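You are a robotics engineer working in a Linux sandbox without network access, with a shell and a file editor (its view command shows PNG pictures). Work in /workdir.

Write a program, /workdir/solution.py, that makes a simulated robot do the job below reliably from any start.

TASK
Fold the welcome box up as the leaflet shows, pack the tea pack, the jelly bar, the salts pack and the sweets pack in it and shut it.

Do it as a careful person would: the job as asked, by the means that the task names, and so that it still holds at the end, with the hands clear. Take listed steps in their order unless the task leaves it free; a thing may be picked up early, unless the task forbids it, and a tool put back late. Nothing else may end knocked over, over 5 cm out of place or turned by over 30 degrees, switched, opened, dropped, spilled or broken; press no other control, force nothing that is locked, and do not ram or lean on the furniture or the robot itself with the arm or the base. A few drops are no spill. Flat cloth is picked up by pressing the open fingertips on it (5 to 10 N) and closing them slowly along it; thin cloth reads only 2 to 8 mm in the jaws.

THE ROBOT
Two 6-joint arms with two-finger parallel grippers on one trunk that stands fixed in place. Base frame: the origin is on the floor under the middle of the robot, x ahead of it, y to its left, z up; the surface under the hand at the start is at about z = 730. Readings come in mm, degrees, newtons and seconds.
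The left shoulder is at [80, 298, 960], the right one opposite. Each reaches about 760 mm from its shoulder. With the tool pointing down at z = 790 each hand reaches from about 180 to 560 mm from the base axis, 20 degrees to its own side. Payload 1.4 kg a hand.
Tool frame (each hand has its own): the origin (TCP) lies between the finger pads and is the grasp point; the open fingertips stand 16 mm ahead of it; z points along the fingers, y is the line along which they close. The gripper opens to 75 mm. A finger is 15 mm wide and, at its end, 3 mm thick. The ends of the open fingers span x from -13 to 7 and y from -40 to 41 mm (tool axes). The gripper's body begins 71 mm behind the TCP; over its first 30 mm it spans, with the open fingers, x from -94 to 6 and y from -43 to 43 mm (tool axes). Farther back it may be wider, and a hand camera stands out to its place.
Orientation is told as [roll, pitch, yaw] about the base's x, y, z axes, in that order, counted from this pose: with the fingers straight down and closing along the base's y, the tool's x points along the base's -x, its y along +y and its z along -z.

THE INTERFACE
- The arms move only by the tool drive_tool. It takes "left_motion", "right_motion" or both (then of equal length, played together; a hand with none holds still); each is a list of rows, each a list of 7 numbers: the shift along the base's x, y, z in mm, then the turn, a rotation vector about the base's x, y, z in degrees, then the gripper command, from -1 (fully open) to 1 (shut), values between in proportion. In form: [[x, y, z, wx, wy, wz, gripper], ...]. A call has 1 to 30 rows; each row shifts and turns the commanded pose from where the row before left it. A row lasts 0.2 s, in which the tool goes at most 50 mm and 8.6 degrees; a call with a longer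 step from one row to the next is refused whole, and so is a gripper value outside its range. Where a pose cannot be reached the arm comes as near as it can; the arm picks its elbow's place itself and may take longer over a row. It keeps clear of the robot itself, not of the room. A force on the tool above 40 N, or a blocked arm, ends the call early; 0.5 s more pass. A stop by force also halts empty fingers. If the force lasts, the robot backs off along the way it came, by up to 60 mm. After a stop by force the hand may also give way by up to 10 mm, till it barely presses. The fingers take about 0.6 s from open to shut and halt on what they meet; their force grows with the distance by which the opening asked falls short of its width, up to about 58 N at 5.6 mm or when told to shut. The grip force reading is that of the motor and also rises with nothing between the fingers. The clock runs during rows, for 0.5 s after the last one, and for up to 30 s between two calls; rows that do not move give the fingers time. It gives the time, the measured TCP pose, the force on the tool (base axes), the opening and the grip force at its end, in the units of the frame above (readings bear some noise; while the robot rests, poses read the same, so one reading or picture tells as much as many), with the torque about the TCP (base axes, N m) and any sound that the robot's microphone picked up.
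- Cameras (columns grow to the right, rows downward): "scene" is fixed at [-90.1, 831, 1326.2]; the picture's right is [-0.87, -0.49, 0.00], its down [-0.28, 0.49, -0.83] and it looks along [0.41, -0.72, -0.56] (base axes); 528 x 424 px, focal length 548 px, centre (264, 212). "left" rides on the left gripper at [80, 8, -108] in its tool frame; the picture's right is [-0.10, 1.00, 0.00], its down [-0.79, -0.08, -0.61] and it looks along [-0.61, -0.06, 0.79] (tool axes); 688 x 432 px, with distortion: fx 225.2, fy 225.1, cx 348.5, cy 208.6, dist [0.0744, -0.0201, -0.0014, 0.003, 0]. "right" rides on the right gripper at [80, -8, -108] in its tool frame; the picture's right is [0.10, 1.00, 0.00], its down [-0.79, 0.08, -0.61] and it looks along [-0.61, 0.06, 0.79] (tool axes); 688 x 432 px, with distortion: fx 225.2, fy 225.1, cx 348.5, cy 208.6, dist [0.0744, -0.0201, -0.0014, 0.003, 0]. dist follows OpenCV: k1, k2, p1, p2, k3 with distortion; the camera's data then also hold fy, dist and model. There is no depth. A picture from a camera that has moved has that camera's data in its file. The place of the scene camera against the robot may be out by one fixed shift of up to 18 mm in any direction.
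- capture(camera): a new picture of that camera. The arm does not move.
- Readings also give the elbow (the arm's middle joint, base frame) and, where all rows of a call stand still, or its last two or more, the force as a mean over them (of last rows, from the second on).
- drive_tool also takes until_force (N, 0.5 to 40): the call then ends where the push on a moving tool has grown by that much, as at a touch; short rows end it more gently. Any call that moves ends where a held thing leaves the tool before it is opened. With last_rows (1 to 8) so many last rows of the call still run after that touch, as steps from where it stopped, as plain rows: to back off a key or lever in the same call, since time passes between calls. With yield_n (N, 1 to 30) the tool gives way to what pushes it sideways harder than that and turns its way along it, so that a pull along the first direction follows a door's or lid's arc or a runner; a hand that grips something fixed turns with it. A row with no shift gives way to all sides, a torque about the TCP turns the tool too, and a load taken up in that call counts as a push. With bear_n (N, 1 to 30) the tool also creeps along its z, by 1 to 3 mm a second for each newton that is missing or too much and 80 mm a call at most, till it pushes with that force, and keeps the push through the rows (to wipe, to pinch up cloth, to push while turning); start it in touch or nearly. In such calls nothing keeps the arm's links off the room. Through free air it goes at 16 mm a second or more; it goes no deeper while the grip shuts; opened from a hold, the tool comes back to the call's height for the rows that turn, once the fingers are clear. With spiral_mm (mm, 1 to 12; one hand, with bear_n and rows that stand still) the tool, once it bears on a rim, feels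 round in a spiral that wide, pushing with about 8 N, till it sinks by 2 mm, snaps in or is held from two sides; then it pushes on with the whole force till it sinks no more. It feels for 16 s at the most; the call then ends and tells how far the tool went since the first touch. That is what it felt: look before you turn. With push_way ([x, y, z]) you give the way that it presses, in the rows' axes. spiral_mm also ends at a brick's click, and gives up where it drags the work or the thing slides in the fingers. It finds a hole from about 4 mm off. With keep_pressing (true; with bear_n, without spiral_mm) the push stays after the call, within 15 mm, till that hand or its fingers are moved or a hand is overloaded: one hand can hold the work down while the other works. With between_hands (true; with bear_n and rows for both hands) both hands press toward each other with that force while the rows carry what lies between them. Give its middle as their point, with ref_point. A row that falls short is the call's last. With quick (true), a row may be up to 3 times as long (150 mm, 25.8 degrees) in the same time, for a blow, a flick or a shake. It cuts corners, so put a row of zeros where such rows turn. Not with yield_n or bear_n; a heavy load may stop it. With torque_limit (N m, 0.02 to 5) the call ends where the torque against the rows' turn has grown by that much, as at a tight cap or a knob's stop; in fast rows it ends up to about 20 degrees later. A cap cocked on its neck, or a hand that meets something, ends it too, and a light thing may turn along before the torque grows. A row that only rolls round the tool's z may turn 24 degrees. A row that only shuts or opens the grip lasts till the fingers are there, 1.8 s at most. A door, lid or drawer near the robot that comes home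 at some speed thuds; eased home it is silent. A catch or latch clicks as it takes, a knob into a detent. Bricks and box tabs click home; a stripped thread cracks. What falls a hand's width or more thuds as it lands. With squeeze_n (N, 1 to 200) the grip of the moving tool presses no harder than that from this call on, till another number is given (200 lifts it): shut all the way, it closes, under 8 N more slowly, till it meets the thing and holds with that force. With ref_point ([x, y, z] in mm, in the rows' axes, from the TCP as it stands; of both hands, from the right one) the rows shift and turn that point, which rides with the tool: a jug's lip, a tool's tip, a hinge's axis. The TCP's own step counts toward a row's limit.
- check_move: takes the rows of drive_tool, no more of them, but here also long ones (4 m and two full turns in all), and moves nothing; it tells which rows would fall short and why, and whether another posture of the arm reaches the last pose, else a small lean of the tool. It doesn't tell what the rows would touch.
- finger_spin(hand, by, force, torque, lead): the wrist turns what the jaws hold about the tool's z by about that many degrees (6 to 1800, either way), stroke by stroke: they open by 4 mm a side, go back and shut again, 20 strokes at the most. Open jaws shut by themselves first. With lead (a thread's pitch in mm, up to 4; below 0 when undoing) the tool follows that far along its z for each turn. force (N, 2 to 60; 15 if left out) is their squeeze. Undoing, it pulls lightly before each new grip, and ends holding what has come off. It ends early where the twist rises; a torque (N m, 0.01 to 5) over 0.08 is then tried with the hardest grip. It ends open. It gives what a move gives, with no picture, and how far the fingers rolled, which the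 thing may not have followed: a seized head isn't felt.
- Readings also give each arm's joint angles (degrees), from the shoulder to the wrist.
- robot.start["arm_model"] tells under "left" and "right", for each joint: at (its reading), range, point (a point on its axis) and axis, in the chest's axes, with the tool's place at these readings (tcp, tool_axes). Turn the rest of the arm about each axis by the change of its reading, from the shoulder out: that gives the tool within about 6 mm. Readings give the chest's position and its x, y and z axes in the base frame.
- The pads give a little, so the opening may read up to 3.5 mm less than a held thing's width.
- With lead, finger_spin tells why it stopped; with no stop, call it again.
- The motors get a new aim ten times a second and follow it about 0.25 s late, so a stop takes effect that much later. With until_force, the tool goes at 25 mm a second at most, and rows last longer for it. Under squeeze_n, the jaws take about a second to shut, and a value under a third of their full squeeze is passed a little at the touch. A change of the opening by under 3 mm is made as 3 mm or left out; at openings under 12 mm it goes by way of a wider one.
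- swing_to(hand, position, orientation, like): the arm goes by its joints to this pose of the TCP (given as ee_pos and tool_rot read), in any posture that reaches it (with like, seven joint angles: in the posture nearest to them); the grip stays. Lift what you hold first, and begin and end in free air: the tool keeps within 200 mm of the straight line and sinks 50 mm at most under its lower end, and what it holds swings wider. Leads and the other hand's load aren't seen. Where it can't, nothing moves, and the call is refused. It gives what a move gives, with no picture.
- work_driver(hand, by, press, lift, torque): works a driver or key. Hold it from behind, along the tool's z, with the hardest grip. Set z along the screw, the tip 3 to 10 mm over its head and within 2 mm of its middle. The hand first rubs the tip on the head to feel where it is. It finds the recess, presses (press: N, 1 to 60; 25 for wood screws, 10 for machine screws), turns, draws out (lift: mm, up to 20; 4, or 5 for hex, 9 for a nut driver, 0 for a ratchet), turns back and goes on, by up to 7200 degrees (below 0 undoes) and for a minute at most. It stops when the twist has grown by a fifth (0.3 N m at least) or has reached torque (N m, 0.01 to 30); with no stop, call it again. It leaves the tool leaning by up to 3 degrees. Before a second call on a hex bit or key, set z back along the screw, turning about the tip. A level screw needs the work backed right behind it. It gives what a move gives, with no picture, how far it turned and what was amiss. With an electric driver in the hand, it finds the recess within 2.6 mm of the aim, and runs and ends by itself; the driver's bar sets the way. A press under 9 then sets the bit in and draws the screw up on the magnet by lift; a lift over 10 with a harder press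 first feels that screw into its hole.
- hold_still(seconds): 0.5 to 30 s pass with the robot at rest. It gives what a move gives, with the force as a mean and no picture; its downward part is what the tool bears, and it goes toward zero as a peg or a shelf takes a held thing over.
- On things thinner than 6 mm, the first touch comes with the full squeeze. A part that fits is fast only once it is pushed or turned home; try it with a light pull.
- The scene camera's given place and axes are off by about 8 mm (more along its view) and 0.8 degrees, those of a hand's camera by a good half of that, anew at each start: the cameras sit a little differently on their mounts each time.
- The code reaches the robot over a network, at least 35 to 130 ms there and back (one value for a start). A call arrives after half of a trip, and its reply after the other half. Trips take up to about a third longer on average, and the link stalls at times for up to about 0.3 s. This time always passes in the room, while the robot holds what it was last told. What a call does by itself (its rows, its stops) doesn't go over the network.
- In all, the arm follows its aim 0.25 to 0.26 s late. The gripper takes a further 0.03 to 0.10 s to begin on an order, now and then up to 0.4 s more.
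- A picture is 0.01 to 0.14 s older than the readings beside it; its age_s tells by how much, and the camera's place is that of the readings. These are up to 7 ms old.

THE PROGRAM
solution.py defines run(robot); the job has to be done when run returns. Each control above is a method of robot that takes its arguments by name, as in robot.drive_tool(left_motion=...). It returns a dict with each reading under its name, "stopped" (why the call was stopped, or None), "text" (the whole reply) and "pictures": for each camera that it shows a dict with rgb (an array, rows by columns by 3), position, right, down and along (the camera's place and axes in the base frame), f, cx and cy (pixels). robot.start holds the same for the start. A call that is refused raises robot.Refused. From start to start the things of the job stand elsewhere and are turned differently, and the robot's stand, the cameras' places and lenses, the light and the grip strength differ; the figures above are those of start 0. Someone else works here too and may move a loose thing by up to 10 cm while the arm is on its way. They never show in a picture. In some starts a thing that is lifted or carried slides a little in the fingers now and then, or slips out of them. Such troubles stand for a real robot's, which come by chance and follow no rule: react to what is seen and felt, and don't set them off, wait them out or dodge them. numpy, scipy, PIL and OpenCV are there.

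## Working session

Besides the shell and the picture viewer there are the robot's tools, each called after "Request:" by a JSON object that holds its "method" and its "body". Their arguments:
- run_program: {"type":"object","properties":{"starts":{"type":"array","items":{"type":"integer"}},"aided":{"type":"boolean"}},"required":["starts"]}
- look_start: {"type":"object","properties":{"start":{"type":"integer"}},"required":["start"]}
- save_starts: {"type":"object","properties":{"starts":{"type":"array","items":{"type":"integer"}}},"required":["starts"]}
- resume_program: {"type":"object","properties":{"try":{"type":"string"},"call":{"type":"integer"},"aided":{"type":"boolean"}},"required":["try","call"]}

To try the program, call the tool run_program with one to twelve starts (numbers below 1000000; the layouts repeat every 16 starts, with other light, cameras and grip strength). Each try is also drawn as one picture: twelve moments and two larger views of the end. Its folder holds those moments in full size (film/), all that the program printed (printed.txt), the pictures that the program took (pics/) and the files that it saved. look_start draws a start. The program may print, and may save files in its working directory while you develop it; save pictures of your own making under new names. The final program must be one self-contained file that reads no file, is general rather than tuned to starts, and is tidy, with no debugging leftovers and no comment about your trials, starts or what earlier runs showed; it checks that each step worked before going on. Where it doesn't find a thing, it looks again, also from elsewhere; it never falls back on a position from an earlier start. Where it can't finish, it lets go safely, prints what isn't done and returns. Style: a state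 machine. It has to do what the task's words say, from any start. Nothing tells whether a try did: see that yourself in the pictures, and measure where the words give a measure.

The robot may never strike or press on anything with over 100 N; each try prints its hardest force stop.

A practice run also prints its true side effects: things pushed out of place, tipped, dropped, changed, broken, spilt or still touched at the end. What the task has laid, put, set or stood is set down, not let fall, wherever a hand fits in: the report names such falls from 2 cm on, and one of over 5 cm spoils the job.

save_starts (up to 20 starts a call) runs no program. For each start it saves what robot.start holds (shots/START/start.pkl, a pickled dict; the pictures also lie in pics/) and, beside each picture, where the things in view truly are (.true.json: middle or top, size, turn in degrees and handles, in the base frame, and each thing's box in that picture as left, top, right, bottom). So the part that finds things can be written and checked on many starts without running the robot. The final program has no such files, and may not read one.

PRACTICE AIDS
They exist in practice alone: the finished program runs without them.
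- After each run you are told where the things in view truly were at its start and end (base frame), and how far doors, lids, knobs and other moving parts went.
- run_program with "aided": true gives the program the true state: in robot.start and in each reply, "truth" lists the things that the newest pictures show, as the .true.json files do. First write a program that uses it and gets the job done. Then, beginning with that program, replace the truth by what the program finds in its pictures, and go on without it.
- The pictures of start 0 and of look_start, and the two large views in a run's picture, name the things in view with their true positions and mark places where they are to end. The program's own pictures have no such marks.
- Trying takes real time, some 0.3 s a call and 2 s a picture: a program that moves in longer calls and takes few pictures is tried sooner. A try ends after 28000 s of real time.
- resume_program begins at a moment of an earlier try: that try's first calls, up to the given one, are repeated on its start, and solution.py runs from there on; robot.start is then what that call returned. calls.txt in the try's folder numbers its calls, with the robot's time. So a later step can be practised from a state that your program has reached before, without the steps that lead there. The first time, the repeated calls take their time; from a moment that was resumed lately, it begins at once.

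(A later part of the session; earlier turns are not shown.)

View /workdir/runs/103_start118/film.png

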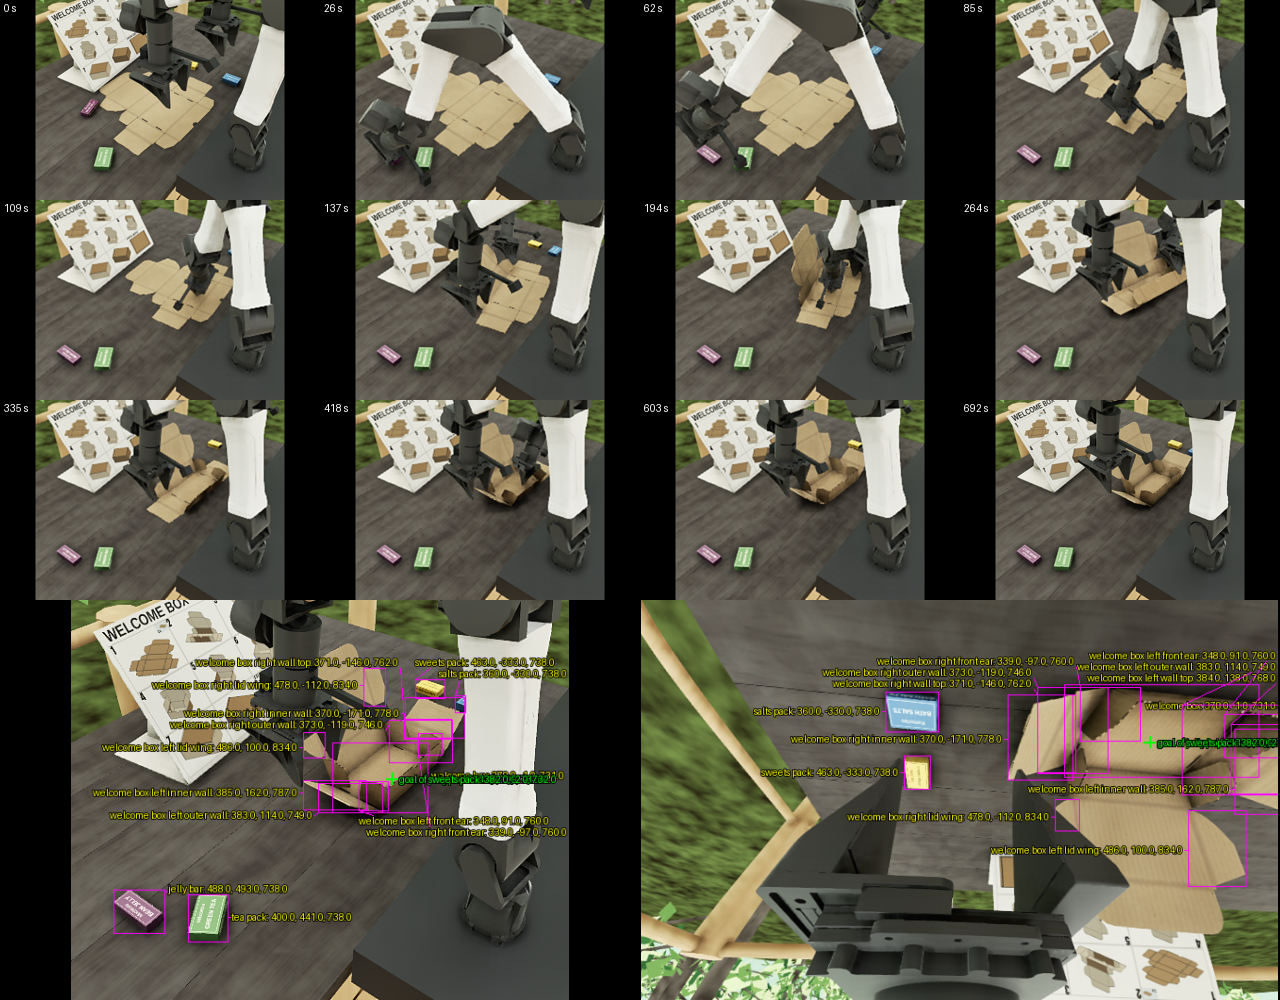

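```bash
cd /workdir && ls runs/103_start118/pics | tail -24 | tr '\n' ' '; cat src/h_sides.py
```

```text
404_left.json 404_left.png 410_left.json 410_left.png 411_right.json 411_right.png 415_right.json 415_right.png 422_right.json 422_right.png 426_left.json 426_left.png 432_left.json 432_left.png 433_right.json 433_right.png 439_left.json 439_left.png 440_right.json 440_right.png 449_left.json 449_left.png 450_right.json 450_right.png 

# ----------------------------------------------------------------------------- side walls

def under_side(hands, side, angle, push=0, out=0):
    """The outer finger on the outside of a side wall."""
    ahead = vec(0, -sind(angle), cosd(angle))
    point = vec(-15, BASE_Y + 48 * cosd(angle) + out, 48 * sind(angle)) - 1.5 * ahead
    return hands.at(side, point, attitude(0, 25, 0, np.interp(angle, (25, 90), (54, 30))), 70, 1, push * ahead)


def push_side_up(hands, side):
    """Get a finger under a side wall and push it upright."""
    edge = (-10, 209)
    if hands.belief.angle(("outer", side)) < 7:
        pry_up(hands, side, edge, 70, 4.5)
        keys = (0, 3, 25, 28, 3.5), (6, 5, 25, 54, 2), (45, 6, 25, 54, 1)
    else:
        keys = (-26, 70, 25, 54), (-16, 25, 25, 54), (-11, 7, 25, 54), (45, 7, 25, 54)
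    hands.move({side: [at_edge(hands, side, edge, 70, *key) for key in keys]}, speed=70)
    hands.move({side: [under_side(hands, side, angle, 0.5 + angle / 50) for angle in np.linspace(15, 85, 5)]},
               speed=70, rest=2)


def raise_side(hands, side):
    """Bend a side wall up; it springs back to about 35 degrees."""
    push_side_up(hands, side)
    away = under_side(hands, side, 30, out=85).shifted(70 * Z)
    hands.move({side: [under_side(hands, side, *key) for key in ((55,), (35,), (30, 0, 60))] + [away]}, speed=110)
    hands.belief.expect(("outer", side), 35, 7)


def stand_front(hands, side):
    """With one finger pressing on the base, close the other against the front wall till that is upright."""
    def pose(x, z, width, press=0):
        return hands.at(side, (x, 55, z), attitude(-90, 22, 4), width, 1, (0.2 * press, 0, -press))

    def clear_of_wall(width):
        return min(-4, width - 9 - BASE_X - WALL * cosd(hands.belief.angle("front")))

    hands.move({side: [beside(hands, side, OPEN), pose(clear_of_wall(OPEN), 110, OPEN)]})
    hands.look(side)
    x = clear_of_wall(hands.arms[side].width)
    hands.move({side: pose(x, 72, OPEN)}, speed=110)
    hands.settle(side, 2.5)
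    hands.move({side: pose(x, 20, OPEN)}, speed=110)
    if np.linalg.norm(hands.miss(side)) > 14:
        raise Interrupted("the hand doesn't get down into the carton")
    hands.move({side: pose(x + 3, -8, OPEN)}, speed=TOUCH_SPEED)
    hands.move({side: pose(x + 3, CARD, OPEN, 15)}, speed=130)
    hands.belief.loosen(5, 1)
    hands.belief.expect("front", hands.belief.angle("front"), 4)
    hands.look(side)
    for _ in range(2):
        x = hands.point(side)[0]
        if hands.arms[side].width > x + BASE_X + 0.5:
            hands.move({side: pose(x, CARD, x + BASE_X - 1.5, 15)}, speed=20, rest=2)
    hands.belief.expect("front", 87, 3)


def on_back_ear(hands, side, wall, width=0, ear=90, above=0, press=0, inside=0):
    up, inward = wall_axes(BACK, wall)
    point = vec(BASE_X, 90.5 - inside, above) + 20 * up + 30 * (Y * cosd(ear) + inward * sind(ear))
    return hands.at(side, point, attitude(0, wall - 47), width, 0, (0.2 * press, 0, -press), MID - inside * Y)


def stand_back(hands, side):
    """Pinch the back ear, pull its wall upright and press the carton down by it, bearing toward its middle."""
    def pose(*key, **more):
        return on_back_ear(hands, side, *key, **more)

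    wall = hands.belief.angle("back")
    hands.move({side: pose(wall, 36, 84, above=60).shifted(-25 * X)})
    hands.look(side)
    wall = hands.belief.angle("back")
    hands.move({side: [pose(wall, 36, 84, above=30), pose(wall, 36, 84)]}, speed=80)
    hands.move({side: pose(wall, 0, 88)}, rest=3, squeeze_n=200)
    if not 0.4 < hands.arms[side].width < 4:
        raise Interrupted("the back ear isn't in the fingers")
    hands.move({side: [pose(angle, press=(angle - 55) / 10) for angle in np.linspace(wall, 88, 4)[1:]]}, speed=50)
    hands.move({side: pose(88, press=18, inside=40)}, speed=110)
    hands.belief.expect("back", 88, 2)
    hands.belief.expect(("back ear", side), 90, 2)


def true_up_back(hands, side):
    """Look at the held back wall from the other hand, and turn it on if it isn't upright yet."""
    aim = 88
    for _ in range(2):
        hands.belief.expect("back", 85, 6)
        hands.look(-side)
        short = 90 - hands.belief.angle("back")
        hands.belief.expect("back", 88, 2)
        if short < 3.5:
            break
        aim += min(short, 8)
        hands.move({side: on_back_ear(hands, side, aim, press=18, inside=40)}, speed=60, rest=1)


def release_front(hands, side):
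    goal = hands.goal[side]
    hands.move({side: hands.here(side, goal.anchor)}, speed=100)
    spot = hands.point(side)
    hands.move({side: [hands.at(side, spot + vec(-4, 0, z), attitude(-90, 22, 4), 72, 1) for z in (8, 110)]}, speed=120)
    hands.move({side: [beside(hands, side, 70), parked(hands, side)]})
    hands.belief.expect("front", 82, 3)


def release_pinch(hands, side):
    """Take the push off, then open and lift."""
    goal = hands.goal[side].shifted((hands.miss(side)[2] + 1) * Z)
    hands.move({side: goal}, speed=100)
    width = 36 if hands.arms[side].width < 8 else OPEN
    hands.move({side: goal.shifted(width=width)}, rest=1, squeeze_n=200)
    hands.move({side: goal.shifted(90 * Z - 20 * X, width=width)}, speed=100)
    park(hands, side)


def on_side_wall(hands, side, z, width=0, press=0):
    return hands.at(side, (0, 90.5, z), attitude(0, 29), width, push=(0.2 * press, 0, -press))


def roll_side(hands, side):
    """The inner finger rolls the inner wall over the ears, while the outer finger backs the outer wall.

    The first of the two creases gives first if the finger presses close to it. It can be bent
    past square only while the outer wall leans away from the ears.
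    """
    def way(angle):
        return vec(cosd(angle), sind(angle))

    def on_inner_wall(outer, top, inner, radius, off=1):
        return (vec(BASE_Y, CARD / 2) + WALL * way(outer) + 5 * way(outer + top)
                + radius * way(outer + top + inner) + off * way(outer + top + inner - 90))

    def pose(point, lean, width, push=(0, 0), pitch=29, x=2):
        return hands.at(side, (x, *point), attitude(0, pitch, 0, lean), width, -1, (0, *push))

    def key(outer, top, inner, radius, lean, push, inward=0, gap=1.5, width=None):
        point = on_inner_wall(outer, top, inner, radius)
        if width is None:
            width = (gap - (point - (BASE_Y, CARD / 2)) @ way(outer - 90)) / sind(outer + lean)
        return pose(point, lean, width, push * way(outer + top + inner + 90) - (inward, 0))

    def measure(outer, top, inner):
        for crease, angle, spread in (("outer", outer, 2), ("top", top, 12), ("inner", inner, 2),
                                      ("front ear", 90, 2), ("back ear", 90, 2)):
            hands.belief.expect((crease, side), angle, spread)
        hands.belief.loosen(2, 1.5)
        hands.look(side)
        return hands.belief.angle(("top", side))

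    if hands.belief.angle(("top", side)) + hands.belief.angle(("inner", side)) > 45:
        push_side_up(hands, side)
        keys = [(86, 20, 50, 16, 34, 0, 2), (80, 42, 60, 14, 30, 1, 1), (68, 68, 62, 15, 32, 5, 0),
                (58, 92, 60, 17, 36, 5.5, -0.5), (74, 70, 58, 20, 28, 2, 1), (90, 65, 58, 24, 16, 2, 2)]
    else:
        hands.move({side: [pose((228, 100), 46, 30, pitch=15, x=0), pose((220, 22), 46, 0, pitch=15, x=0)]})
        hands.move({side: [pose((195, 21), 48, 0, pitch=15, x=0),
                           pose(on_inner_wall(36, 0, 0, 19, 14), 58, 0, pitch=20, x=0)]}, speed=100)
        hands.move({side: [key(51, 0, 0, 15, 52, 0.3, width=0), key(68, 2, 2, 15, 40, 0.7, width=0),
                           key(74, 2, 2, 15, 34, 0.7, width=30), key(88, 5, 4, 15, 32, 1.6, width=30)]}, speed=70)
        top, push = measure(87, 3, 3), 4.2
        for _ in range(8):
            aim = min(top + 14, 63)
            hands.move({side: key(90, aim, 10, 16 + aim / 30, 30 - aim / 12, push, 0, 0, 30)}, speed=50, rest=1)
            before, top = top, measure(90, aim - 3, 11)
            push += 0.8 * (top < before + 8)
            if top > 50:
                break
        keys = [(90, 66, 10, 18, 26, push, 0.3, 5), (78, 78, 10, 19, 30, 4, -0.3, 3), (66, 92, 11, 20, 34, 4, -0.7),
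                (58, 102, 11, 20, 36, 4, -0.8), (74, 82, 7, 22, 30, 2.5, 0.3), (90, 70, 8, 24, 26, 2.5, 1),
                (90, 88, 14, 26, 24, 3.8, 0.8), (90, 90, 35, 28, 16, 3.5, 0.5)]
    for step in keys + [(90, 88, 55, 28, 7, 2.8), (90, 88, 72, 28, 0, 2), (90, 88, 84, 28, 0, 1)]:
        hands.move({side: key(*step)}, speed=50)
        if step[0] < 60:
            hands.press_on(side, Y)
            hands.wait(4)
        if hands.arms[side].force[2] > 13:
            return False
    return True


def pinch_flat(hands, side):
    """Pinch the doubled wall flat; False if it isn't between the fingers."""
    hands.move({side: on_side_wall(hands, side, 26)}, rest=5, squeeze_n=14)
    for _ in range(2):
        if hands.arms[side].width > 7.5:
            hands.move({side: [on_side_wall(hands, side, z, 18) for z in (hands.point(side)[2], 14)]}, speed=60)
            hands.move({side: on_side_wall(hands, side, 14)}, rest=4, squeeze_n=38)
    return 3.5 < hands.arms[side].width < 7.5


def stroke_down(hands, side, *squeezes):
    """Stroke the pinched inner wall down until its tabs click into their slots."""
    for squeeze in squeezes:
        if hands.clicks >= 2:
            break
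        if hands.point(side)[2] < 25:
            hands.move({side: [on_side_wall(hands, side, z, 8) for z in (hands.point(side)[2], 32)]}, speed=60)
        hands.move({side: on_side_wall(hands, side, 30)}, rest=3, squeeze_n=squeeze)
        for z, press in ((26, 0.9 * squeeze), (16, min(1.2 * squeeze, 27))):
            if hands.clicks < 2:
                hands.move({side: on_side_wall(hands, side, z, 0, press)}, speed=60, rest=1)
        hands.move({side: on_side_wall(hands, side, hands.point(side)[2] + 2, 0, 6)}, speed=100)
    return hands.clicks >= 2


def grip_side_wall(hands, side, z, squeeze):
    """Take a doubled wall from above."""
    hands.move({side: on_side_wall(hands, side, 95, 50)})
    hands.look(side)
    hands.move({side: on_side_wall(hands, side, z, 40)}, speed=90)
    hands.move({side: on_side_wall(hands, side, z)}, rest=3, squeeze_n=squeeze)


def clamp_side_wall(hands, side):
    """Hold the carton down by a locked side wall."""
    grip_side_wall(hands, side, 22, 40)
    hands.move({side: on_side_wall(hands, side, hands.point(side)[2], 0, 14)}, speed=80)
```

```bash
cd /workdir && cat src/c_vision.py
```

```text
# ----------------------------------------------------------------------------- pictures

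GREY, BROWN = vec(1.04, 1, 0.915), vec(1.13, 1, 0.75)


class Picture:
    """A picture with its lens and the place where its camera is believed to be."""

    def __init__(self, data, side, balance=None):
        self.side = side
        self.raw = data["rgb"].astype(np.float32)
        self.rgb = self.raw * (first_balance(self.raw) if balance is None else balance).astype(np.float32)
        self.height, self.breadth = self.rgb.shape[:2]
        self.focus = vec(data["f"], data.get("fy", data["f"]))
        self.centre = vec(data["cx"], data["cy"])
        self.lens = np.array(data.get("dist", [0.0] * 5), float)
        axes = Rotation.from_matrix(np.array([data["right"], data["down"], data["along"]]).T).as_matrix()
        self.given = np.array(data["position"], float), axes
        self.eye, self.axes = self.given
        self.card = cardness(self.rgb)

    def project(self, points):
        local = (points - self.eye) @ self.axes
        depth = np.maximum(local[..., 2], 1e-3)
        x, y = local[..., 0] / depth, local[..., 1] / depth
        k1, k2, p1, p2, k3 = self.lens
        r2 = np.minimum(x * x + y * y, 4.0)
        gain = 1 + r2 * (k1 + r2 * (k2 + r2 * k3))
        bent = x * gain + 2 * p1 * x * y + p2 * (r2 + 2 * x * x), y * gain + p1 * (r2 + 2 * y * y) + 2 * p2 * x * y
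        return np.stack(bent, axis=-1) * self.focus + self.centre

    def rays(self, pixels):
        matrix = np.array([[self.focus[0], 0, self.centre[0]], [0, self.focus[1], self.centre[1]], [0, 0, 1]])
        flat = cv2.undistortPoints(np.asarray(pixels, np.float64).reshape(-1, 1, 2), matrix, self.lens)[:, 0]
        return np.c_[flat, np.ones(len(flat))] @ self.axes.T

    def shows(self, points, margin=4):
        pixels = self.project(points)
        inside = (pixels > margin) & (pixels < vec(self.breadth, self.height) - margin)
        return inside.all(axis=-1) & (((points - self.eye) @ self.axes)[..., 2] > 20)

    def slopes(self, points):
        """Pixels per mm of a shift of each point along x, y and z."""
        return np.stack([self.project(points + 0.5 * d) - self.project(points - 0.5 * d) for d in (X, Y, Z)], axis=-1)

    def across(self, points, along, outward):
        """The direction across each edge in the picture, and the pixels that a mm along x, y and z goes that way."""
        slopes = self.slopes(points)
        tangent = np.einsum("nij,nj->ni", slopes, along)
        across = np.c_[-tangent[:, 1], tangent[:, 0]] / np.linalg.norm(tangent, axis=1)[:, None]
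        pulls = np.einsum("ni,nij->nj", across, slopes)
        sense = np.sign(np.sum(pulls * outward, axis=1))[:, None]
        return across * sense, pulls * sense

    def find_edges(self, points, across, reach, inner):
        """Search across each edge for where the card ends or, at an inner edge, where its shade changes."""
        reach = reach[:, None]
        steps = np.arange(-np.ceil(reach.max()) - 3, np.ceil(reach.max()) + 3.01, 0.5)
        spots = self.project(points)[:, None] + across[:, None] * steps[:, None]
        red, card, steps = sample(self.rgb[..., 0], spots), sample(self.card, spots) > 0.5, steps[6:-6]
        drop = np.abs(red[:, 4:-8] - red[:, 8:-4]) * card[:, :-12] * (card[:, 12:] == inner[:, None])
        drop *= np.abs(steps) <= reach
        best = np.argmax(drop * np.exp(-(steps / reach) ** 2), axis=1)
        peak = drop[np.arange(len(best)), best]
        near = np.maximum(drop - 0.6 * peak[:, None], 0) * (np.abs(steps - steps[best][:, None]) < 2.1)
        return (near @ steps) / (near.sum(axis=1) + 1e-9), peak > 10

    def on_level(self, pixels, height):
        """Where the rays of these pixels come down to that height."""
        rays = self.rays(pixels)
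        return self.eye + rays * ((height - self.eye[2]) / np.minimum(rays[:, 2], -1e-3))[:, None]


class Sketch:
    """A small, undistorted copy of a picture: 1 where it shows card, -1 where not, 0 where it can't tell."""

    FOCUS, CENTRE = 70.0, vec(105, 66)

    def __init__(self, picture, belief):
        self.eye, self.axes = picture.eye, picture.axes
        grid = np.stack(np.meshgrid(*(np.arange(2 * half) for half in self.CENTRE)), axis=-1)
        rays = np.c_[(grid.reshape(-1, 2) - self.CENTRE) / self.FOCUS, np.ones(grid.size // 2)]
        points = self.eye + 400 * rays @ self.axes.T
        pixels = picture.project(points)
        votes = (2 * sample(picture.card, pixels) - 1) * picture.shows(points) * ~belief.behind_hands(picture, points)
        floor = picture.on_level(pixels, TABLE)[:, 0] < belief.table_edge
        self.votes = np.where(floor, np.minimum(votes, 0), votes).reshape(grid.shape[:2])

    def score(self, corners):
        local = (corners - self.eye) @ self.axes
        pixels = np.round(8 * (self.CENTRE + self.FOCUS * local[:, :2] / np.maximum(local[:, 2:], 10))).astype(np.int32)
        mask = np.zeros(self.votes.shape, np.uint8)
        for first, last in OUTLINE_SPANS:
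            cv2.fillConvexPoly(mask, pixels[first:last], 1, shift=3)
        around = cv2.dilate(mask, np.ones((7, 7))) > mask
        return self.votes[mask > 0].sum() - 2 * np.maximum(self.votes[around], 0).sum()


def sample(image, pixels):
    return ndimage.map_coordinates(image, [pixels[..., 1], pixels[..., 0]], order=1, mode="nearest")


def ramp(value, low, high):
    return np.clip((value - low) / (high - low), 0, 1)


def first_balance(rgb):
    """Channel gains that take out the colour cast, judged by the dim, nearly grey pixels."""
    top, bottom = rgb.max(axis=-1), rgb.min(axis=-1)
    grey = rgb[(top > 40) & (top < 110) & (bottom > 0.68 * top)]
    gains = GREY / grey.mean(axis=0) if len(grey) > 500 else np.ones(3)
    return gains / gains[1]


def cardness(rgb):
    """From 0 to 1: how much each pixel looks like brown card, in light or shade."""
    red, green, blue = np.moveaxis(cv2.GaussianBlur(rgb, (0, 0), 0.8), -1, 0)
    warm = (red - blue) / (red + 25)
    hue = (green - blue) / np.maximum(red - blue, 1)
    return ramp(warm, 0.14, 0.22) * ramp(warm, 0.66, 0.56) * ramp(hue, 0.3, 0.42) * ramp(hue, 1.0, 0.88)


# ----------------------------------------------------------------------------- what is believed

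OFFSET, SAG, PLAY, MOUNT = slice(0, 6), slice(6, 12), slice(12, 18), slice(18, 24)
ARM_PART = {LEFT: slice(0, 24), RIGHT: slice(24, 48)}
PLACE, ANGLES = slice(48, 52), slice(52, 52 + len(CREASES))
PLAY_SPREAD = 0.4


class Belief:
    """Kalman filter over the errors of both arms and their cameras, the carton's place and its folds."""

    def __init__(self, arms):
        self.arms = arms
        arm = [2.5] * 5 + [4.0] + [0.01, 0.2, 0.3, 0.6, 0.6, 0.3] + [PLAY_SPREAD] * 6 + [4.0] * 3 + [0.5] * 3
        self.cov = np.diag(np.r_[arm, arm, 30, 30, 2, 10, [0.1] * len(CREASES)] ** 2)
        self.state = np.zeros(len(self.cov))
        self.state[PLACE][2] = TABLE + CARD / 2
        self.table_edge = -np.inf
        self.seen_at = {side: arms[side].joints for side in SIDES}

    # -- the carton

    @property
    def place(self):
        return self.state[PLACE]

    @property
    def frames(self):
        return fold(self.place, self.state[ANGLES])

    def angle(self, name):
        return self.state[ANGLES][CREASES.index(name)]

    def reset(self, index, value, spread):
        self.state[index] = value
        self.cov[index, :] = self.cov[:, index] = 0
        self.cov[index, index] = spread ** 2

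    def expect(self, name, angle, spread):
        self.reset(ANGLES.start + CREASES.index(name), angle, spread)

    def expect_place(self, x, y, yaw, shift, twist):
        for index, value, spread in ((0, x, shift), (1, y, shift), (3, yaw, twist)):
            self.reset(PLACE.start + index, value, spread)

    def loosen(self, shift, twist):
        for index, spread in ((0, shift), (1, shift), (3, twist)):
            self.cov[PLACE.start + index, PLACE.start + index] += spread ** 2

    # -- the arms

    def joint_error(self, side, joints):
        part = self.state[ARM_PART[side]]
        kept = np.exp(-np.abs(joints - self.seen_at[side]) / 8)
        return part[OFFSET] + part[SAG] * self.arms[side].sag_levers(joints) + part[PLAY] * kept

    def true_pose(self, side):
        arm = self.arms[side]
        return arm.chain(arm.joints + self.joint_error(side, arm.joints))[:2]

    def forget_play(self, side):
        """The play of a joint is a new one after it has moved."""
        joints = self.arms[side].joints
        kept = np.ones(len(self.state))
        kept[ARM_PART[side]][PLAY] = np.exp(-np.abs(joints - self.seen_at[side]) / 8) * 0.9
        self.state *= kept
        self.cov = self.cov * np.outer(kept, kept) + np.diag((1 - kept ** 2) * PLAY_SPREAD ** 2)
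        self.seen_at[side] = joints

    def aim(self, picture):
        """Put the picture's camera where it truly is."""
        side, mount = picture.side, self.state[ARM_PART[picture.side]][MOUNT]
        (tcp, frame), (true_tcp, true_frame) = self.arms[side].chain(self.arms[side].joints)[:2], self.true_pose(side)
        picture.eye = true_tcp + true_frame @ (frame.T @ (picture.given[0] - tcp) + mount[:3])
        picture.axes = true_frame @ turn(mount[3:]) @ frame.T @ picture.given[1]

    def camera_jacobian(self, picture, points, pulls, riding=False):
        """Change of pulls . point with the state, as the camera sees it; riding points move with the tool."""
        side, arm, jac = picture.side, self.arms[picture.side], np.zeros((len(points), len(self.state)))
        _, frame, axes, pivots = arm.chain(arm.joints + self.joint_error(side, arm.joints))
        part = jac[:, ARM_PART[side]]
        if not riding:
            swing = -np.radians(np.einsum("nji,ni->nj", np.cross(axes, points[:, None] - pivots), pulls))
            part[:, OFFSET] = part[:, PLAY] = swing
            part[:, SAG] = swing * arm.sag_levers(arm.joints)
        part[:, MOUNT] = -np.c_[pulls @ frame, np.radians(np.cross(points - picture.eye, pulls) @ frame)]
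        return jac

    def carton_jacobian(self, frames, panels, points, pulls):
        jac = np.zeros((len(points), len(self.state)))
        jac[:, PLACE] = np.c_[pulls, np.radians(np.cross(points - self.place[:3], pulls)[:, 2])]
        for index, name in enumerate(CREASES):
            axis, pivot = crease_line(frames, name)
            jac[:, ANGLES.start + index] = np.radians(np.cross(points - pivot, pulls) @ axis) * MOVED_BY[panels, index]
        return jac

    def correct(self, prior, jac, misses, weights):
        """One Gauss-Newton step; returns the covariance that goes with it."""
        cov = np.linalg.inv(np.linalg.inv(self.cov) + (jac.T * weights) @ jac)
        self.state = prior + cov @ (jac.T * weights) @ (misses + jac @ (self.state - prior))
        return (cov + cov.T) / 2

    # -- measuring

    def visible_edges(self, picture, frames):
        """The edge samples that show: their panel, point, two directions, and whether card lies behind."""
        panels, slot = EDGE_PANEL, EDGE_SLOT
        axes = np.array([frame[0] for frame in frames.values()])[panels]
        origins = np.array([frame[1] for frame in frames.values()])[panels]
        points = np.einsum("nij,nj->ni", axes, EDGE_POINT) + origins
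        normals = np.einsum("nij,nj->ni", axes, EDGE_NORMAL)
        along = np.cross(axes[:, :, 2], normals)
        outward = np.cross(along, points - picture.eye)
        outward *= (np.sign(np.sum(outward * normals, axis=1)) / np.linalg.norm(outward, axis=1))[:, None]
        points = points + axes[:, :, 2] * (np.sign(np.sum(outward * axes[:, :, 2], axis=1)) * CARD / 2)[:, None]
        beside = np.minimum(*(first_hit(frames, picture.eye, points + d * outward, panels) for d in (0.3, 2.5)))
        gap = (beside - 1) * np.linalg.norm(points - picture.eye, axis=1)
        free = (gap > np.where(slot, -4, 10)) & picture.shows(points)
        free[free] = ~self.behind_hands(picture, points[free])
        return panels[free], points[free], along[free], outward[free], (np.isfinite(gap) & ~slot)[free]

    def fit(self, picture):
        """Fit the carton's edges to the picture; returns how many points of its outline agree, and of how many."""
        self.forget_play(picture.side)
        prior, cov, agree = self.state.copy(), self.cov, np.zeros(0, bool)
        for share in (2.5, 1.6, 0.9, 0.5, 0.25, 0.1, 0.0):
            self.aim(picture)
            frames = self.frames
            panels, points, along, outward, inner = self.visible_edges(picture, frames)
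            if len(points) < 10:
                break
            across, pulls = picture.across(points, along, outward)
            jac = self.camera_jacobian(picture, points, pulls) + self.carton_jacobian(frames, panels, points, pulls)
            reach = np.clip(share * np.sqrt(np.sum(jac @ self.cov * jac, axis=1)), 2.5, 40)
            misses, found = picture.find_edges(points, across, reach, inner)
            found &= ~inner | (reach < 9)
            start = self.state.copy()
            for _ in range(4):
                left = misses - jac @ (self.state - start)
                weights = found / (1 + (left / (reach / 4)) ** 2) / np.where(inner, 2.5, 1.5) ** 2
                cov = self.correct(prior, jac, left, weights)
            agree = (found & (np.abs(left) < 1.5))[~inner]
        self.cov = cov
        self.aim(picture)
        return int(agree.sum()), len(agree)

    def outline_match(self, picture):
        """The share of the carton's outline that has card inside it and none outside."""
        _, points, along, outward, inner = self.visible_edges(picture, self.frames)
        pixels, across = picture.project(points), picture.across(points, along, outward)[0]
        inside, outside = (sample(picture.card, pixels + step * across) > 0.5 for step in (-7, 7))
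        return np.mean((inside & ~outside)[~inner])

    def support(self, pictures, angles):
        """How well the pictures bear out the carton's edges with these folds; each spot of a picture counts once."""
        frames, score = fold(self.place, angles), 0.0
        for picture in pictures:
            _, points, along, outward, inner = self.visible_edges(picture, frames)
            if len(points):
                across, pixels = picture.across(points, along, outward)[0], picture.project(points)
                found = picture.find_edges(points, across, np.full(len(points), 2.0), inner)[1]
                bare = sample(picture.card, pixels - 3 * across) < 0.5
                _, cell, crowd = np.unique(pixels // 5 @ (1, 1000), return_inverse=True, return_counts=True)
                score += np.sum(np.where(found, 1, np.where(bare, -1, -0.2)) / crowd[cell])
        return score

    def search(self, pictures, creases=(), places=None):
        """Match the carton's silhouette, from each of these places and over the whole swing of these creases."""
        sketches = [Sketch(picture, self) for picture in pictures]
        indices, expected = [4 + CREASES.index(crease) for crease in creases], self.state[PLACE.start:].copy()

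        def score(guess):
            frames = fold(guess[:4], guess[4:]).values()
            corners = np.vstack([outline @ axes.T + origin for outline, (axes, origin) in zip(OUTLINES, frames)])
            return sum(sketch.score(corners) for sketch in sketches) - 0.3 * np.abs(guess - expected)[4:].sum()

        def climb(guess, steps, movable):
            best = score(guess)
            for step in steps:
                moves = [sign * step / (1 if index < 2 else 2) * np.eye(len(guess))[index]
                         for index in movable for sign in SIDES]
                for _ in range(6):
                    before = best
                    for move in moves:
                        trial = score(guess + move)
                        if trial > best:
                            best, guess = trial, guess + move
                    if best == before:
                        break
            return guess

        def refine(guess):
            for _ in range(2):
                for index in indices:
                    swings = [np.r_[guess[:index], angle, guess[index + 1:]] for angle in range(0, 113, 8)]
                    guess = max([guess] + swings, key=score)
                guess = climb(guess, (12, 6, 3), [0, 1, 3])
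            return climb(guess, (8, 4, 2), [0, 1, 3] + indices)

        guesses = [climb(np.r_[x, y, expected[2], yaw, expected[4:]], (32, 16), (0, 1, 3))
                   for x, y, yaw in places or []]
        guess = max(map(refine, [expected] + sorted(guesses, key=score)[-2:]), key=score)
        guess[3] = wrap(guess[3])
        self.expect_place(*guess[[0, 1, 3]], 6, 2.5)
        for crease, index in zip(creases, indices):
            self.expect(crease, guess[index], 7)

    def review(self, pictures, creases=(), places=None, needed=0.3):
        """Find the carton and these folds anew; False, and nothing is learnt, if too little of its outline agrees."""
        before, expected = (self.state.copy(), self.cov.copy()), self.state[ANGLES].copy()
        self.search(pictures, creases, places)
        for index in range(ANGLES.start, ANGLES.stop):
            self.cov[index, index] += 1.0
        state, cov = self.state.copy(), self.cov.copy()
        for picture in pictures:
            self.fit(picture)
        for index in map(CREASES.index, creases):
            angles = self.state[ANGLES]
            swings = [np.r_[angles[:index], angle, angles[index + 1:]]
                      for angle in (angles[index], *range(-42, 115, 3))]
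            scores = [self.support(pictures, swing) - min(0.2 * abs(swing[index] - expected[index]), 5)
                      for swing in swings]
            if max(scores) > scores[0] + 1:
                self.state[ANGLES] = swings[np.argmax(scores)]
            cov[ANGLES.start + index, ANGLES.start + index] = 3 ** 2
        self.state[:PLACE.start], self.cov = state[:PLACE.start], cov
        agree, total = np.sum([self.fit(picture) for picture in pictures], axis=0)
        self.agreement = agree / max(total, 60)
        if self.agreement < needed:
            self.state, self.cov = before
        return self.agreement >= needed

    def note_floor(self, pictures):
        """The wooden floor in front of the table looks like card."""
        for x in range(120, 330, 6):
            points = np.array([(x, y, TABLE) for y in range(-600, 601, 20)])
            card = np.hstack([sample(picture.card, picture.project(points[picture.shows(points)]))
                              for picture in pictures])
            if len(card) > 20 and card.mean() > 0.6:
                self.table_edge = max(self.table_edge, x + 20)

    def behind_hands(self, picture, points):
        """Which points the fingers or the hands' bodies may hide."""
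        hidden = np.zeros(len(points), bool)
        rays = points - picture.eye
        lengths = np.linalg.norm(rays, axis=1)
        for side in SIDES:
            tcp, frame = self.true_pose(side)
            half = self.arms[side].width / 2
            balls = [(-3 - 0.45 * d, s * (half + 2 + 0.16 * d), 15 - d, 5 + 0.33 * d)
                     for s in SIDES for d in (0, 5, 11, 18, 27, 38, 52, 68)]
            balls += [(-35, y, -85, 48) for y in (-25, 25)] + [(-44, 0, z, 45) for z in (-130, -170, -210)]
            balls = np.array(balls + [(80, 0, -108, 35)] * int(np.linalg.norm(tcp - picture.eye) > 170))
            centres = tcp + balls[:, :3] @ frame.T - picture.eye
            depth = np.clip(rays @ centres.T / lengths[:, None], 0, lengths[:, None])
            gap = np.sum(centres ** 2, axis=1) - 2 * depth * (rays @ centres.T) / lengths[:, None] + depth ** 2
            hidden |= (gap < balls[:, 3] ** 2).any(axis=1)
        return hidden

    def fit_fingertips(self, picture):
        """Where the fingertips show against card, they tell how the camera sits on the hand."""
        side, (tcp, frame) = picture.side, self.true_pose(picture.side)
        for finger in SIDES:
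            point = tcp + frame @ (SEEN_TIP + finger * (self.arms[side].width / 2 + 1.0) * Y)
            self.aim(picture)
            pixel, found = picture.project(point), find_fingertip(picture, picture.project(point))
            if found is not None:
                jac = self.camera_jacobian(picture, np.array([point] * 2), picture.slopes(point), riding=True)
                if (found - pixel) @ np.linalg.solve(jac @ self.cov @ jac.T + np.eye(2), found - pixel) < 12:
                    self.cov = self.correct(self.state.copy(), jac, found - pixel, np.ones(2))


def find_fingertip(picture, pixel, size=24, zoom=4):
    """The top of the dark point that reaches into a window of card from below."""
    left, top = np.round(pixel).astype(int) - size
    window = np.s_[top:top + 2 * size, left:left + 2 * size]
    red = cv2.resize(picture.rgb[window][..., 0], None, fx=zoom, fy=zoom, interpolation=cv2.INTER_CUBIC)
    labels, _ = ndimage.label(red < (np.percentile(red, 3) + np.median(red)) / 2)
    bottom = labels[-1][labels[-1] > 0]
    if not len(bottom):
        return None
    rows, columns = np.nonzero(labels == np.bincount(bottom).argmax())
    found = (vec(columns[rows < rows.min() + 1.5 * zoom].mean(), rows.min()) + 0.5) / zoom - 0.5 + (left, top)
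    around = found + 6 * np.array([(-1.2, 0.6), (-1, 0), (-0.7, -0.7), (0, -1), (0.7, -0.7), (1, 0), (1.2, 0.6)])
    return found if rows.min() > 2 * zoom and sample(picture.card, around).min() > 0.5 else None
```

```bash
cd /workdir && ls runs/103_start118/pics/*.png | xargs -n1 basename | tr '\n' ' '; cat > w/mont.py <<'EOF'
import sys,cv2,numpy as np
out,cols,scale=sys.argv[1],int(sys.argv[2]),float(sys.argv[3]); ims=[]
for p in sys.argv[4:]:
    im=cv2.imread(p); im=cv2.resize(im,(int(688*scale),int(432*scale)),interpolation=cv2.INTER_AREA); cv2.putText(im,p.split('/')[-1],(4,16),0,0.5,(0,255,255),1); ims.append(im)
while len(ims)%cols: ims.append(np.zeros_like(ims[0]))
cv2.imwrite(out,np.vstack([np.hstack(ims[i:i+cols]) for i in range(0,len(ims),cols)]))
EOF
ls w; grep -c capture runs/103_start118/calls.txt
```

```text
000_left.png 000_right.png 000_scene.png 002_left.png 003_right.png 006_left.png 007_right.png 011_left.png 025_right.png 039_right.png 054_left.png 055_right.png 066_left.png 067_right.png 073_left.png 074_right.png 085_left.png 086_right.png 088_left.png 089_right.png 092_left.png 093_right.png 095_left.png 096_right.png 100_left.png 107_right.png 135_left.png 136_right.png 142_left.png 143_right.png 153_left.png 154_right.png 157_left.png 164_right.png 185_left.png 186_right.png 190_right.png 203_left.png 204_right.png 208_left.png 212_right.png 229_left.png 230_right.png 234_right.png 238_left.png 255_left.png 256_right.png 259_right.png 266_left.png 280_left.png 281_right.png 284_left.png 290_right.png 304_left.png 305_right.png 309_right.png 315_right.png 319_left.png 325_left.png 326_right.png 330_right.png 336_right.png 340_left.png 346_left.png 347_right.png 351_right.png 357_right.png 361_left.png 367_left.png 368_right.png 372_right.png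 378_right.png 382_left.png 388_left.png 389_right.png 393_right.png 400_right.png 404_left.png 410_left.png 411_right.png 415_right.png 422_right.png 426_left.png 432_left.png 433_right.png 439_left.png 440_right.png 449_left.png 450_right.png __pycache__
aid.py
build.sh
cal.pkl
dry.py
dry_src.py
e1.py
e2.py
ed.py
exp_pry.py
f.sh
film.py
fit3.pkl
g.sh
go.sh
gx.sh
leaf.png
lib.py
lk.sh
matplotlib_free.py
mg.py
mont.py
o.sh
old
ov.py
pk.py
pnp.py
rl.py
rp.py
rr.py
s.sh
scenes0.png
scenes1.png
sh.py
sheet.py
show.sh
sl.py
sol_103.py
summ.py
t.png
t1.py
t2.png
tp.py
v1.py
v2.py
v3.py
v4.py
v5.py
x1.py
x2.py
z.sh
86
```

```bash
cd /workdir && P=runs/103_start118/pics; python w/mont.py /tmp/m.png 2 1 $P/304_left.png $P/305_right.png $P/309_right.png $P/315_right.png $P/319_left.png $P/340_left.png; cat w/rp.py | head -60; cat w/ov.py | head -40; cat w/aid.py | head -120
```

```text
from aid import *
import aid
def loadp(run,n):
    m=pickle.load(open(f'/workdir/runs/{run}/p{n:03d}.pkl','rb')); h=undump(None,m['state']); p=Picture(m['data'],m['side'],h.balance.get(m['side'])); h.belief.aim(p); return h,p,m
from lib import *
ims=[]
for a in sys.argv[3:]:
    r,n=a.split(':'); f=glob.glob(f'/workdir/runs/{r}/o{int(n):03d}.jpg')
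    if f: im=cv2.imread(f[0])[...,::-1].copy()
    else: im=pickle.load(open(f'/workdir/runs/{r}/p{int(n):03d}.pkl','rb'))['data']['rgb'].copy()
    cv2.putText(im,a,(4,30),0,.5,(255,255,0)); ims.append(im)
sheet(ims,int(sys.argv[1]),sc=float(sys.argv[2]))
"""dev wrapper: logging, truth, checkpoints"""
import sys; sys.path.insert(0,'/workdir/w')
from lib import *
import builtins,re,traceback
def short(n):
    w=n.replace('welcome box ','').split(); return ''.join(x[0] for x in w).upper() if len(w)>1 or w[0]!='lid' else 'LID'
def fm(v): return '('+' '.join(f'{round(x)}' for x in v)+')'
def cname(n):
    return {'front':'FW','back':'BW','lid':'LID','tuck':'TF'}[n] if isinstance(n,str) else 'LR'[n[1]<0]+{'front ear':'FE','back ear':'BE','wing':'LW','outer':'OW','top':'WT','inner':'IW'}[n[0]]
class Spy:
    def __init__(s,robot):
        s.r=robot; s.start=robot.start; s.Refused=robot.Refused; s.n=0; s.T={}; s.now=[]; s.t=0; s.note(robot.start)
    def note(s,r):
        s.t=r.get('time_s',s.t)
        if r.get('truth'):
            s.now=r['truth']
            for t in r['truth']: s.T[t['name']]=t
    def __getattr__(s,k):
        f=getattr(s.r,k)
        def g(**kw):
            try: r=f(**kw)
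            finally: s.n+=1
            s.note(r); s.last=r; return r
        return g
    def A(s,T=None): return {short(t['name']):t['now'] for t in (s.now if T is None else T) if 'now' in t}
    def ang(s):
        b=s.T.get('welcome box')
        if not b: return ''
        return f"B{fm(np.array(b['centre'])-(0,0,731))}{wrap(b['yaw']+90):.0f}"+(f"/{b['tilt']}" if b['tilt'] else '')+' '+' '.join(f"{k}={v:.0f}" for k,v in sorted(s.A().items()) if abs(v)>2.5)
def where():
    f=sys._getframe(2)
    while f.f_code.co_filename.endswith(('d_motion.py','aid.py')) or f.f_code.co_name[0]=='<': f=f.f_back
    return f'{f.f_code.co_name}:{f.f_lineno}'
_drive,_look,_picture,_review,_step,_spot,_inspect=Hands.drive,Hands.look,Hands.picture,Hands.review,Job.step,Pack.spot,Job.inspect
CFG=dict(until=None,job=None,strict=0)
def drive(s,rows,opt):
    goals=dict(s.goal); c=s.clicks
    nt=s.note; first=[]
    def note(r):
        nt(r)
        if not first:
            first.append(r); first.append(' | '.join(f"{NAME[h][0]}{fm(s.point(h))} e{fm(s.miss(h))} F{fm(s.arms[h].force)}"+(f" w{s.arms[h].width:.1f}" if 0.5<s.arms[h].width<74 else '') for h in rows)+' '+s.robot.ang())
        return r
    s.note=note
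    try: ok=_drive(s,rows,opt)
    finally: del s.note
    r=first[0]
    print(' ',s.robot.n,where(),first[1],r.get('heard',''))
    if not ok: print('!!',s.robot.n,where(),(r['stopped'] or '')[:70],*(fm(r[NAME[h]+'_contact_force']) for h in SIDES),' '.join(l[l.find('row'):][:130] for l in r['text'].split('\n') if 'out of reach' in l))
    return ok
def picture(s,side):
    p=_picture(s,side); n=p.n=s.robot.n; p.truth=s.robot.now
    pickle.dump(dict(side=side,state=dump(s),truth=s.robot.now,where=where(),data={k:v for k,v in s.robot.last['pictures'][NAME[side]].items()}),open(f'p{n:03d}.pkl','wb'))
    return p
def perr(s):
    t=s.robot.T.get('welcome box'); b=s.belief
    return fm(np.r_[b.place[:2]-t['centre'][:2],wrap(b.place[3]-t['yaw']-90)]) if t else ''
def look(s,side):
    p0=s.here(side).point; p=_look(s,side); b=s.belief
    cv2.imwrite(f'o{p.n:03d}.jpg',overlay(b,p,f'{p.n} {NAME[side]}')[...,::-1]); A=s.robot.A()
    print(' ',p.n,where(),'look',NAME[side][0],'d',fm(s.here(side).point-p0),'err',perr(s),' '.join(f'{cname(n)}~{b.angle(n):.0f}/{A[cname(n)]:.0f}' for n in CREASES if cname(n) in A and abs(b.angle(n)-A[cname(n)])>4))
    return p
def review(s,pictures,creases=(),places=None,needed=.3):
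    pickle.dump(dict(state=dump(s),pics=[p.n for p in pictures],creases=creases,places=places,needed=needed),open(f'r{pictures[0].n:03d}.pkl','wb'))
    ok=_review(s,pictures,creases,places,needed); b=s.belief; A={}
    for p in pictures: cv2.imwrite(f'o{p.n:03d}.jpg',overlay(b,p,f'{p.n} {NAME[p.side]}')[...,::-1]); A.update(s.robot.A(p.truth))
    print('=',pictures[0].n,'review',f'{b.agreement:.2f}','' if ok else 'LOST','err',perr(s),' '.join(f"{cname(n)}~{b.angle(n):.0f}/{A.get(cname(n),np.nan):.0f}" for n in CREASES if n in creases and max(abs(b.angle(n)),abs(A.get(cname(n),0)))>3 or abs(b.angle(n)-A.get(cname(n),b.angle(n)))>6))
    return ok
def spot(s,pictures,*a):
    ok=_spot(s,pictures,*a); t=CFG['job'].hands.robot.T.get(s.name)
    if ok or not a: print('  spot',s.name[:3],*((fm(s.place),f'{s.doubt:.1f}','err',fm(np.r_[s.place[:2]-t['centre'][:2],wrap(s.place[2]-t['yaw'],180)]) if t else '') if ok else ['none']))
    return ok
def step(s):
    r=s.hands.robot; CFG['job']=s
    pickle.dump(dict(job=dumpjob(s),n=r.n,t=r.t,T=r.T),open(f'mark_{r.n}.pkl','wb')); n=r.n; st=s.state
    if CFG['until'] and s.state.name==CFG['until']: s.state=State.DONE; return
    if CFG['strict'] and s.attempts['recovery']>=CFG['strict']: s.state=State.DONE; return
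    _step(s)
    if r.n>n: print('#',st.name,f'{n}-{r.n} t={r.t:.0f}',r.ang())
Hands.drive,Hands.look,Hands.picture,Hands.review,Job.step,Pack.spot=drive,look,picture,review,step,spot
def dump(s): return pickle.dumps({k:v for k,v in s.__dict__.items() if k not in('robot','reply','note')})
def undump(robot,blob):
    s=Hands.__new__(Hands); s.__dict__.update(pickle.loads(blob)); s.robot=robot; return s
def dumpjob(j): return dump(j.hands),pickle.dumps({k:v for k,v in j.__dict__.items() if k not in('hands','belief')})
def resume(robot,run,n):
    m=pickle.load(open(glob.glob(f'/workdir/runs/{run}*/mark_{n}.pkl')[0],'rb')); robot.n=m['n']; robot.T={**m['T'],**robot.T}
    j=Job(robot); j.hands=undump(robot,m['job'][0]); j.belief=j.hands.belief; j.__dict__.update(pickle.loads(m['job'][1])); fresh(j); CFG['job']=j; return j
def main(f):
    def run(robot):
        o=open('out.txt','w',buffering=1); p=builtins.print
        builtins.print=lambda *a,**k: p(*a,**{**k,'file':o})
        try: f(Spy(robot))
        except Exception: print('EXC',traceback.format_exc())
        builtins.print=p
    return run
def auto(robot,runs='*'):
    """fresh job, or the checkpoint whose time matches the resumed moment"""
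    t=robot.start['time_s']
    if t<1: return Job(robot)
    best=None
    for f in glob.glob(f'/workdir/runs/{runs}*/mark_*.pkl'):
        m=pickle.load(open(f,'rb'))
        d=abs(m['t']-t)
        if d<40:
            a=pickle.loads(m['job'][0])['arms']; d=d*.2+sum(np.abs(a[s].joints-np.array(robot.start[NAME[s]+'_joint angles'])[JOINTS]).sum() for s in SIDES)
            if best is None or d<best[0]: best=(d,f,m)
    print('resume',best[:2]); m=best[2]; robot.n=m['n']; robot.T={**m['T'],**robot.T}
    j=Job(robot); j.hands=undump(robot,m['job'][0]); j.belief=j.hands.belief; j.__dict__.update(pickle.loads(m['job'][1])); fresh(j); CFG['job']=j; return j

def fresh(j):
    old={p.name:p for p in j.packs}; j.packs=all_packs()
    for p in j.packs: p.place,p.doubt=old[p.name].place,old[p.name].doubt
    j.packed=[p for p in j.packs if p.name in [q.name for q in j.packed]]
    h=Hands(j.hands.robot)
    for k,v in h.__dict__.items(): j.hands.__dict__.setdefault(k,v)
    for k,v in Job(j.hands.robot).__dict__.items(): j.__dict__.setdefault(k,v)
```

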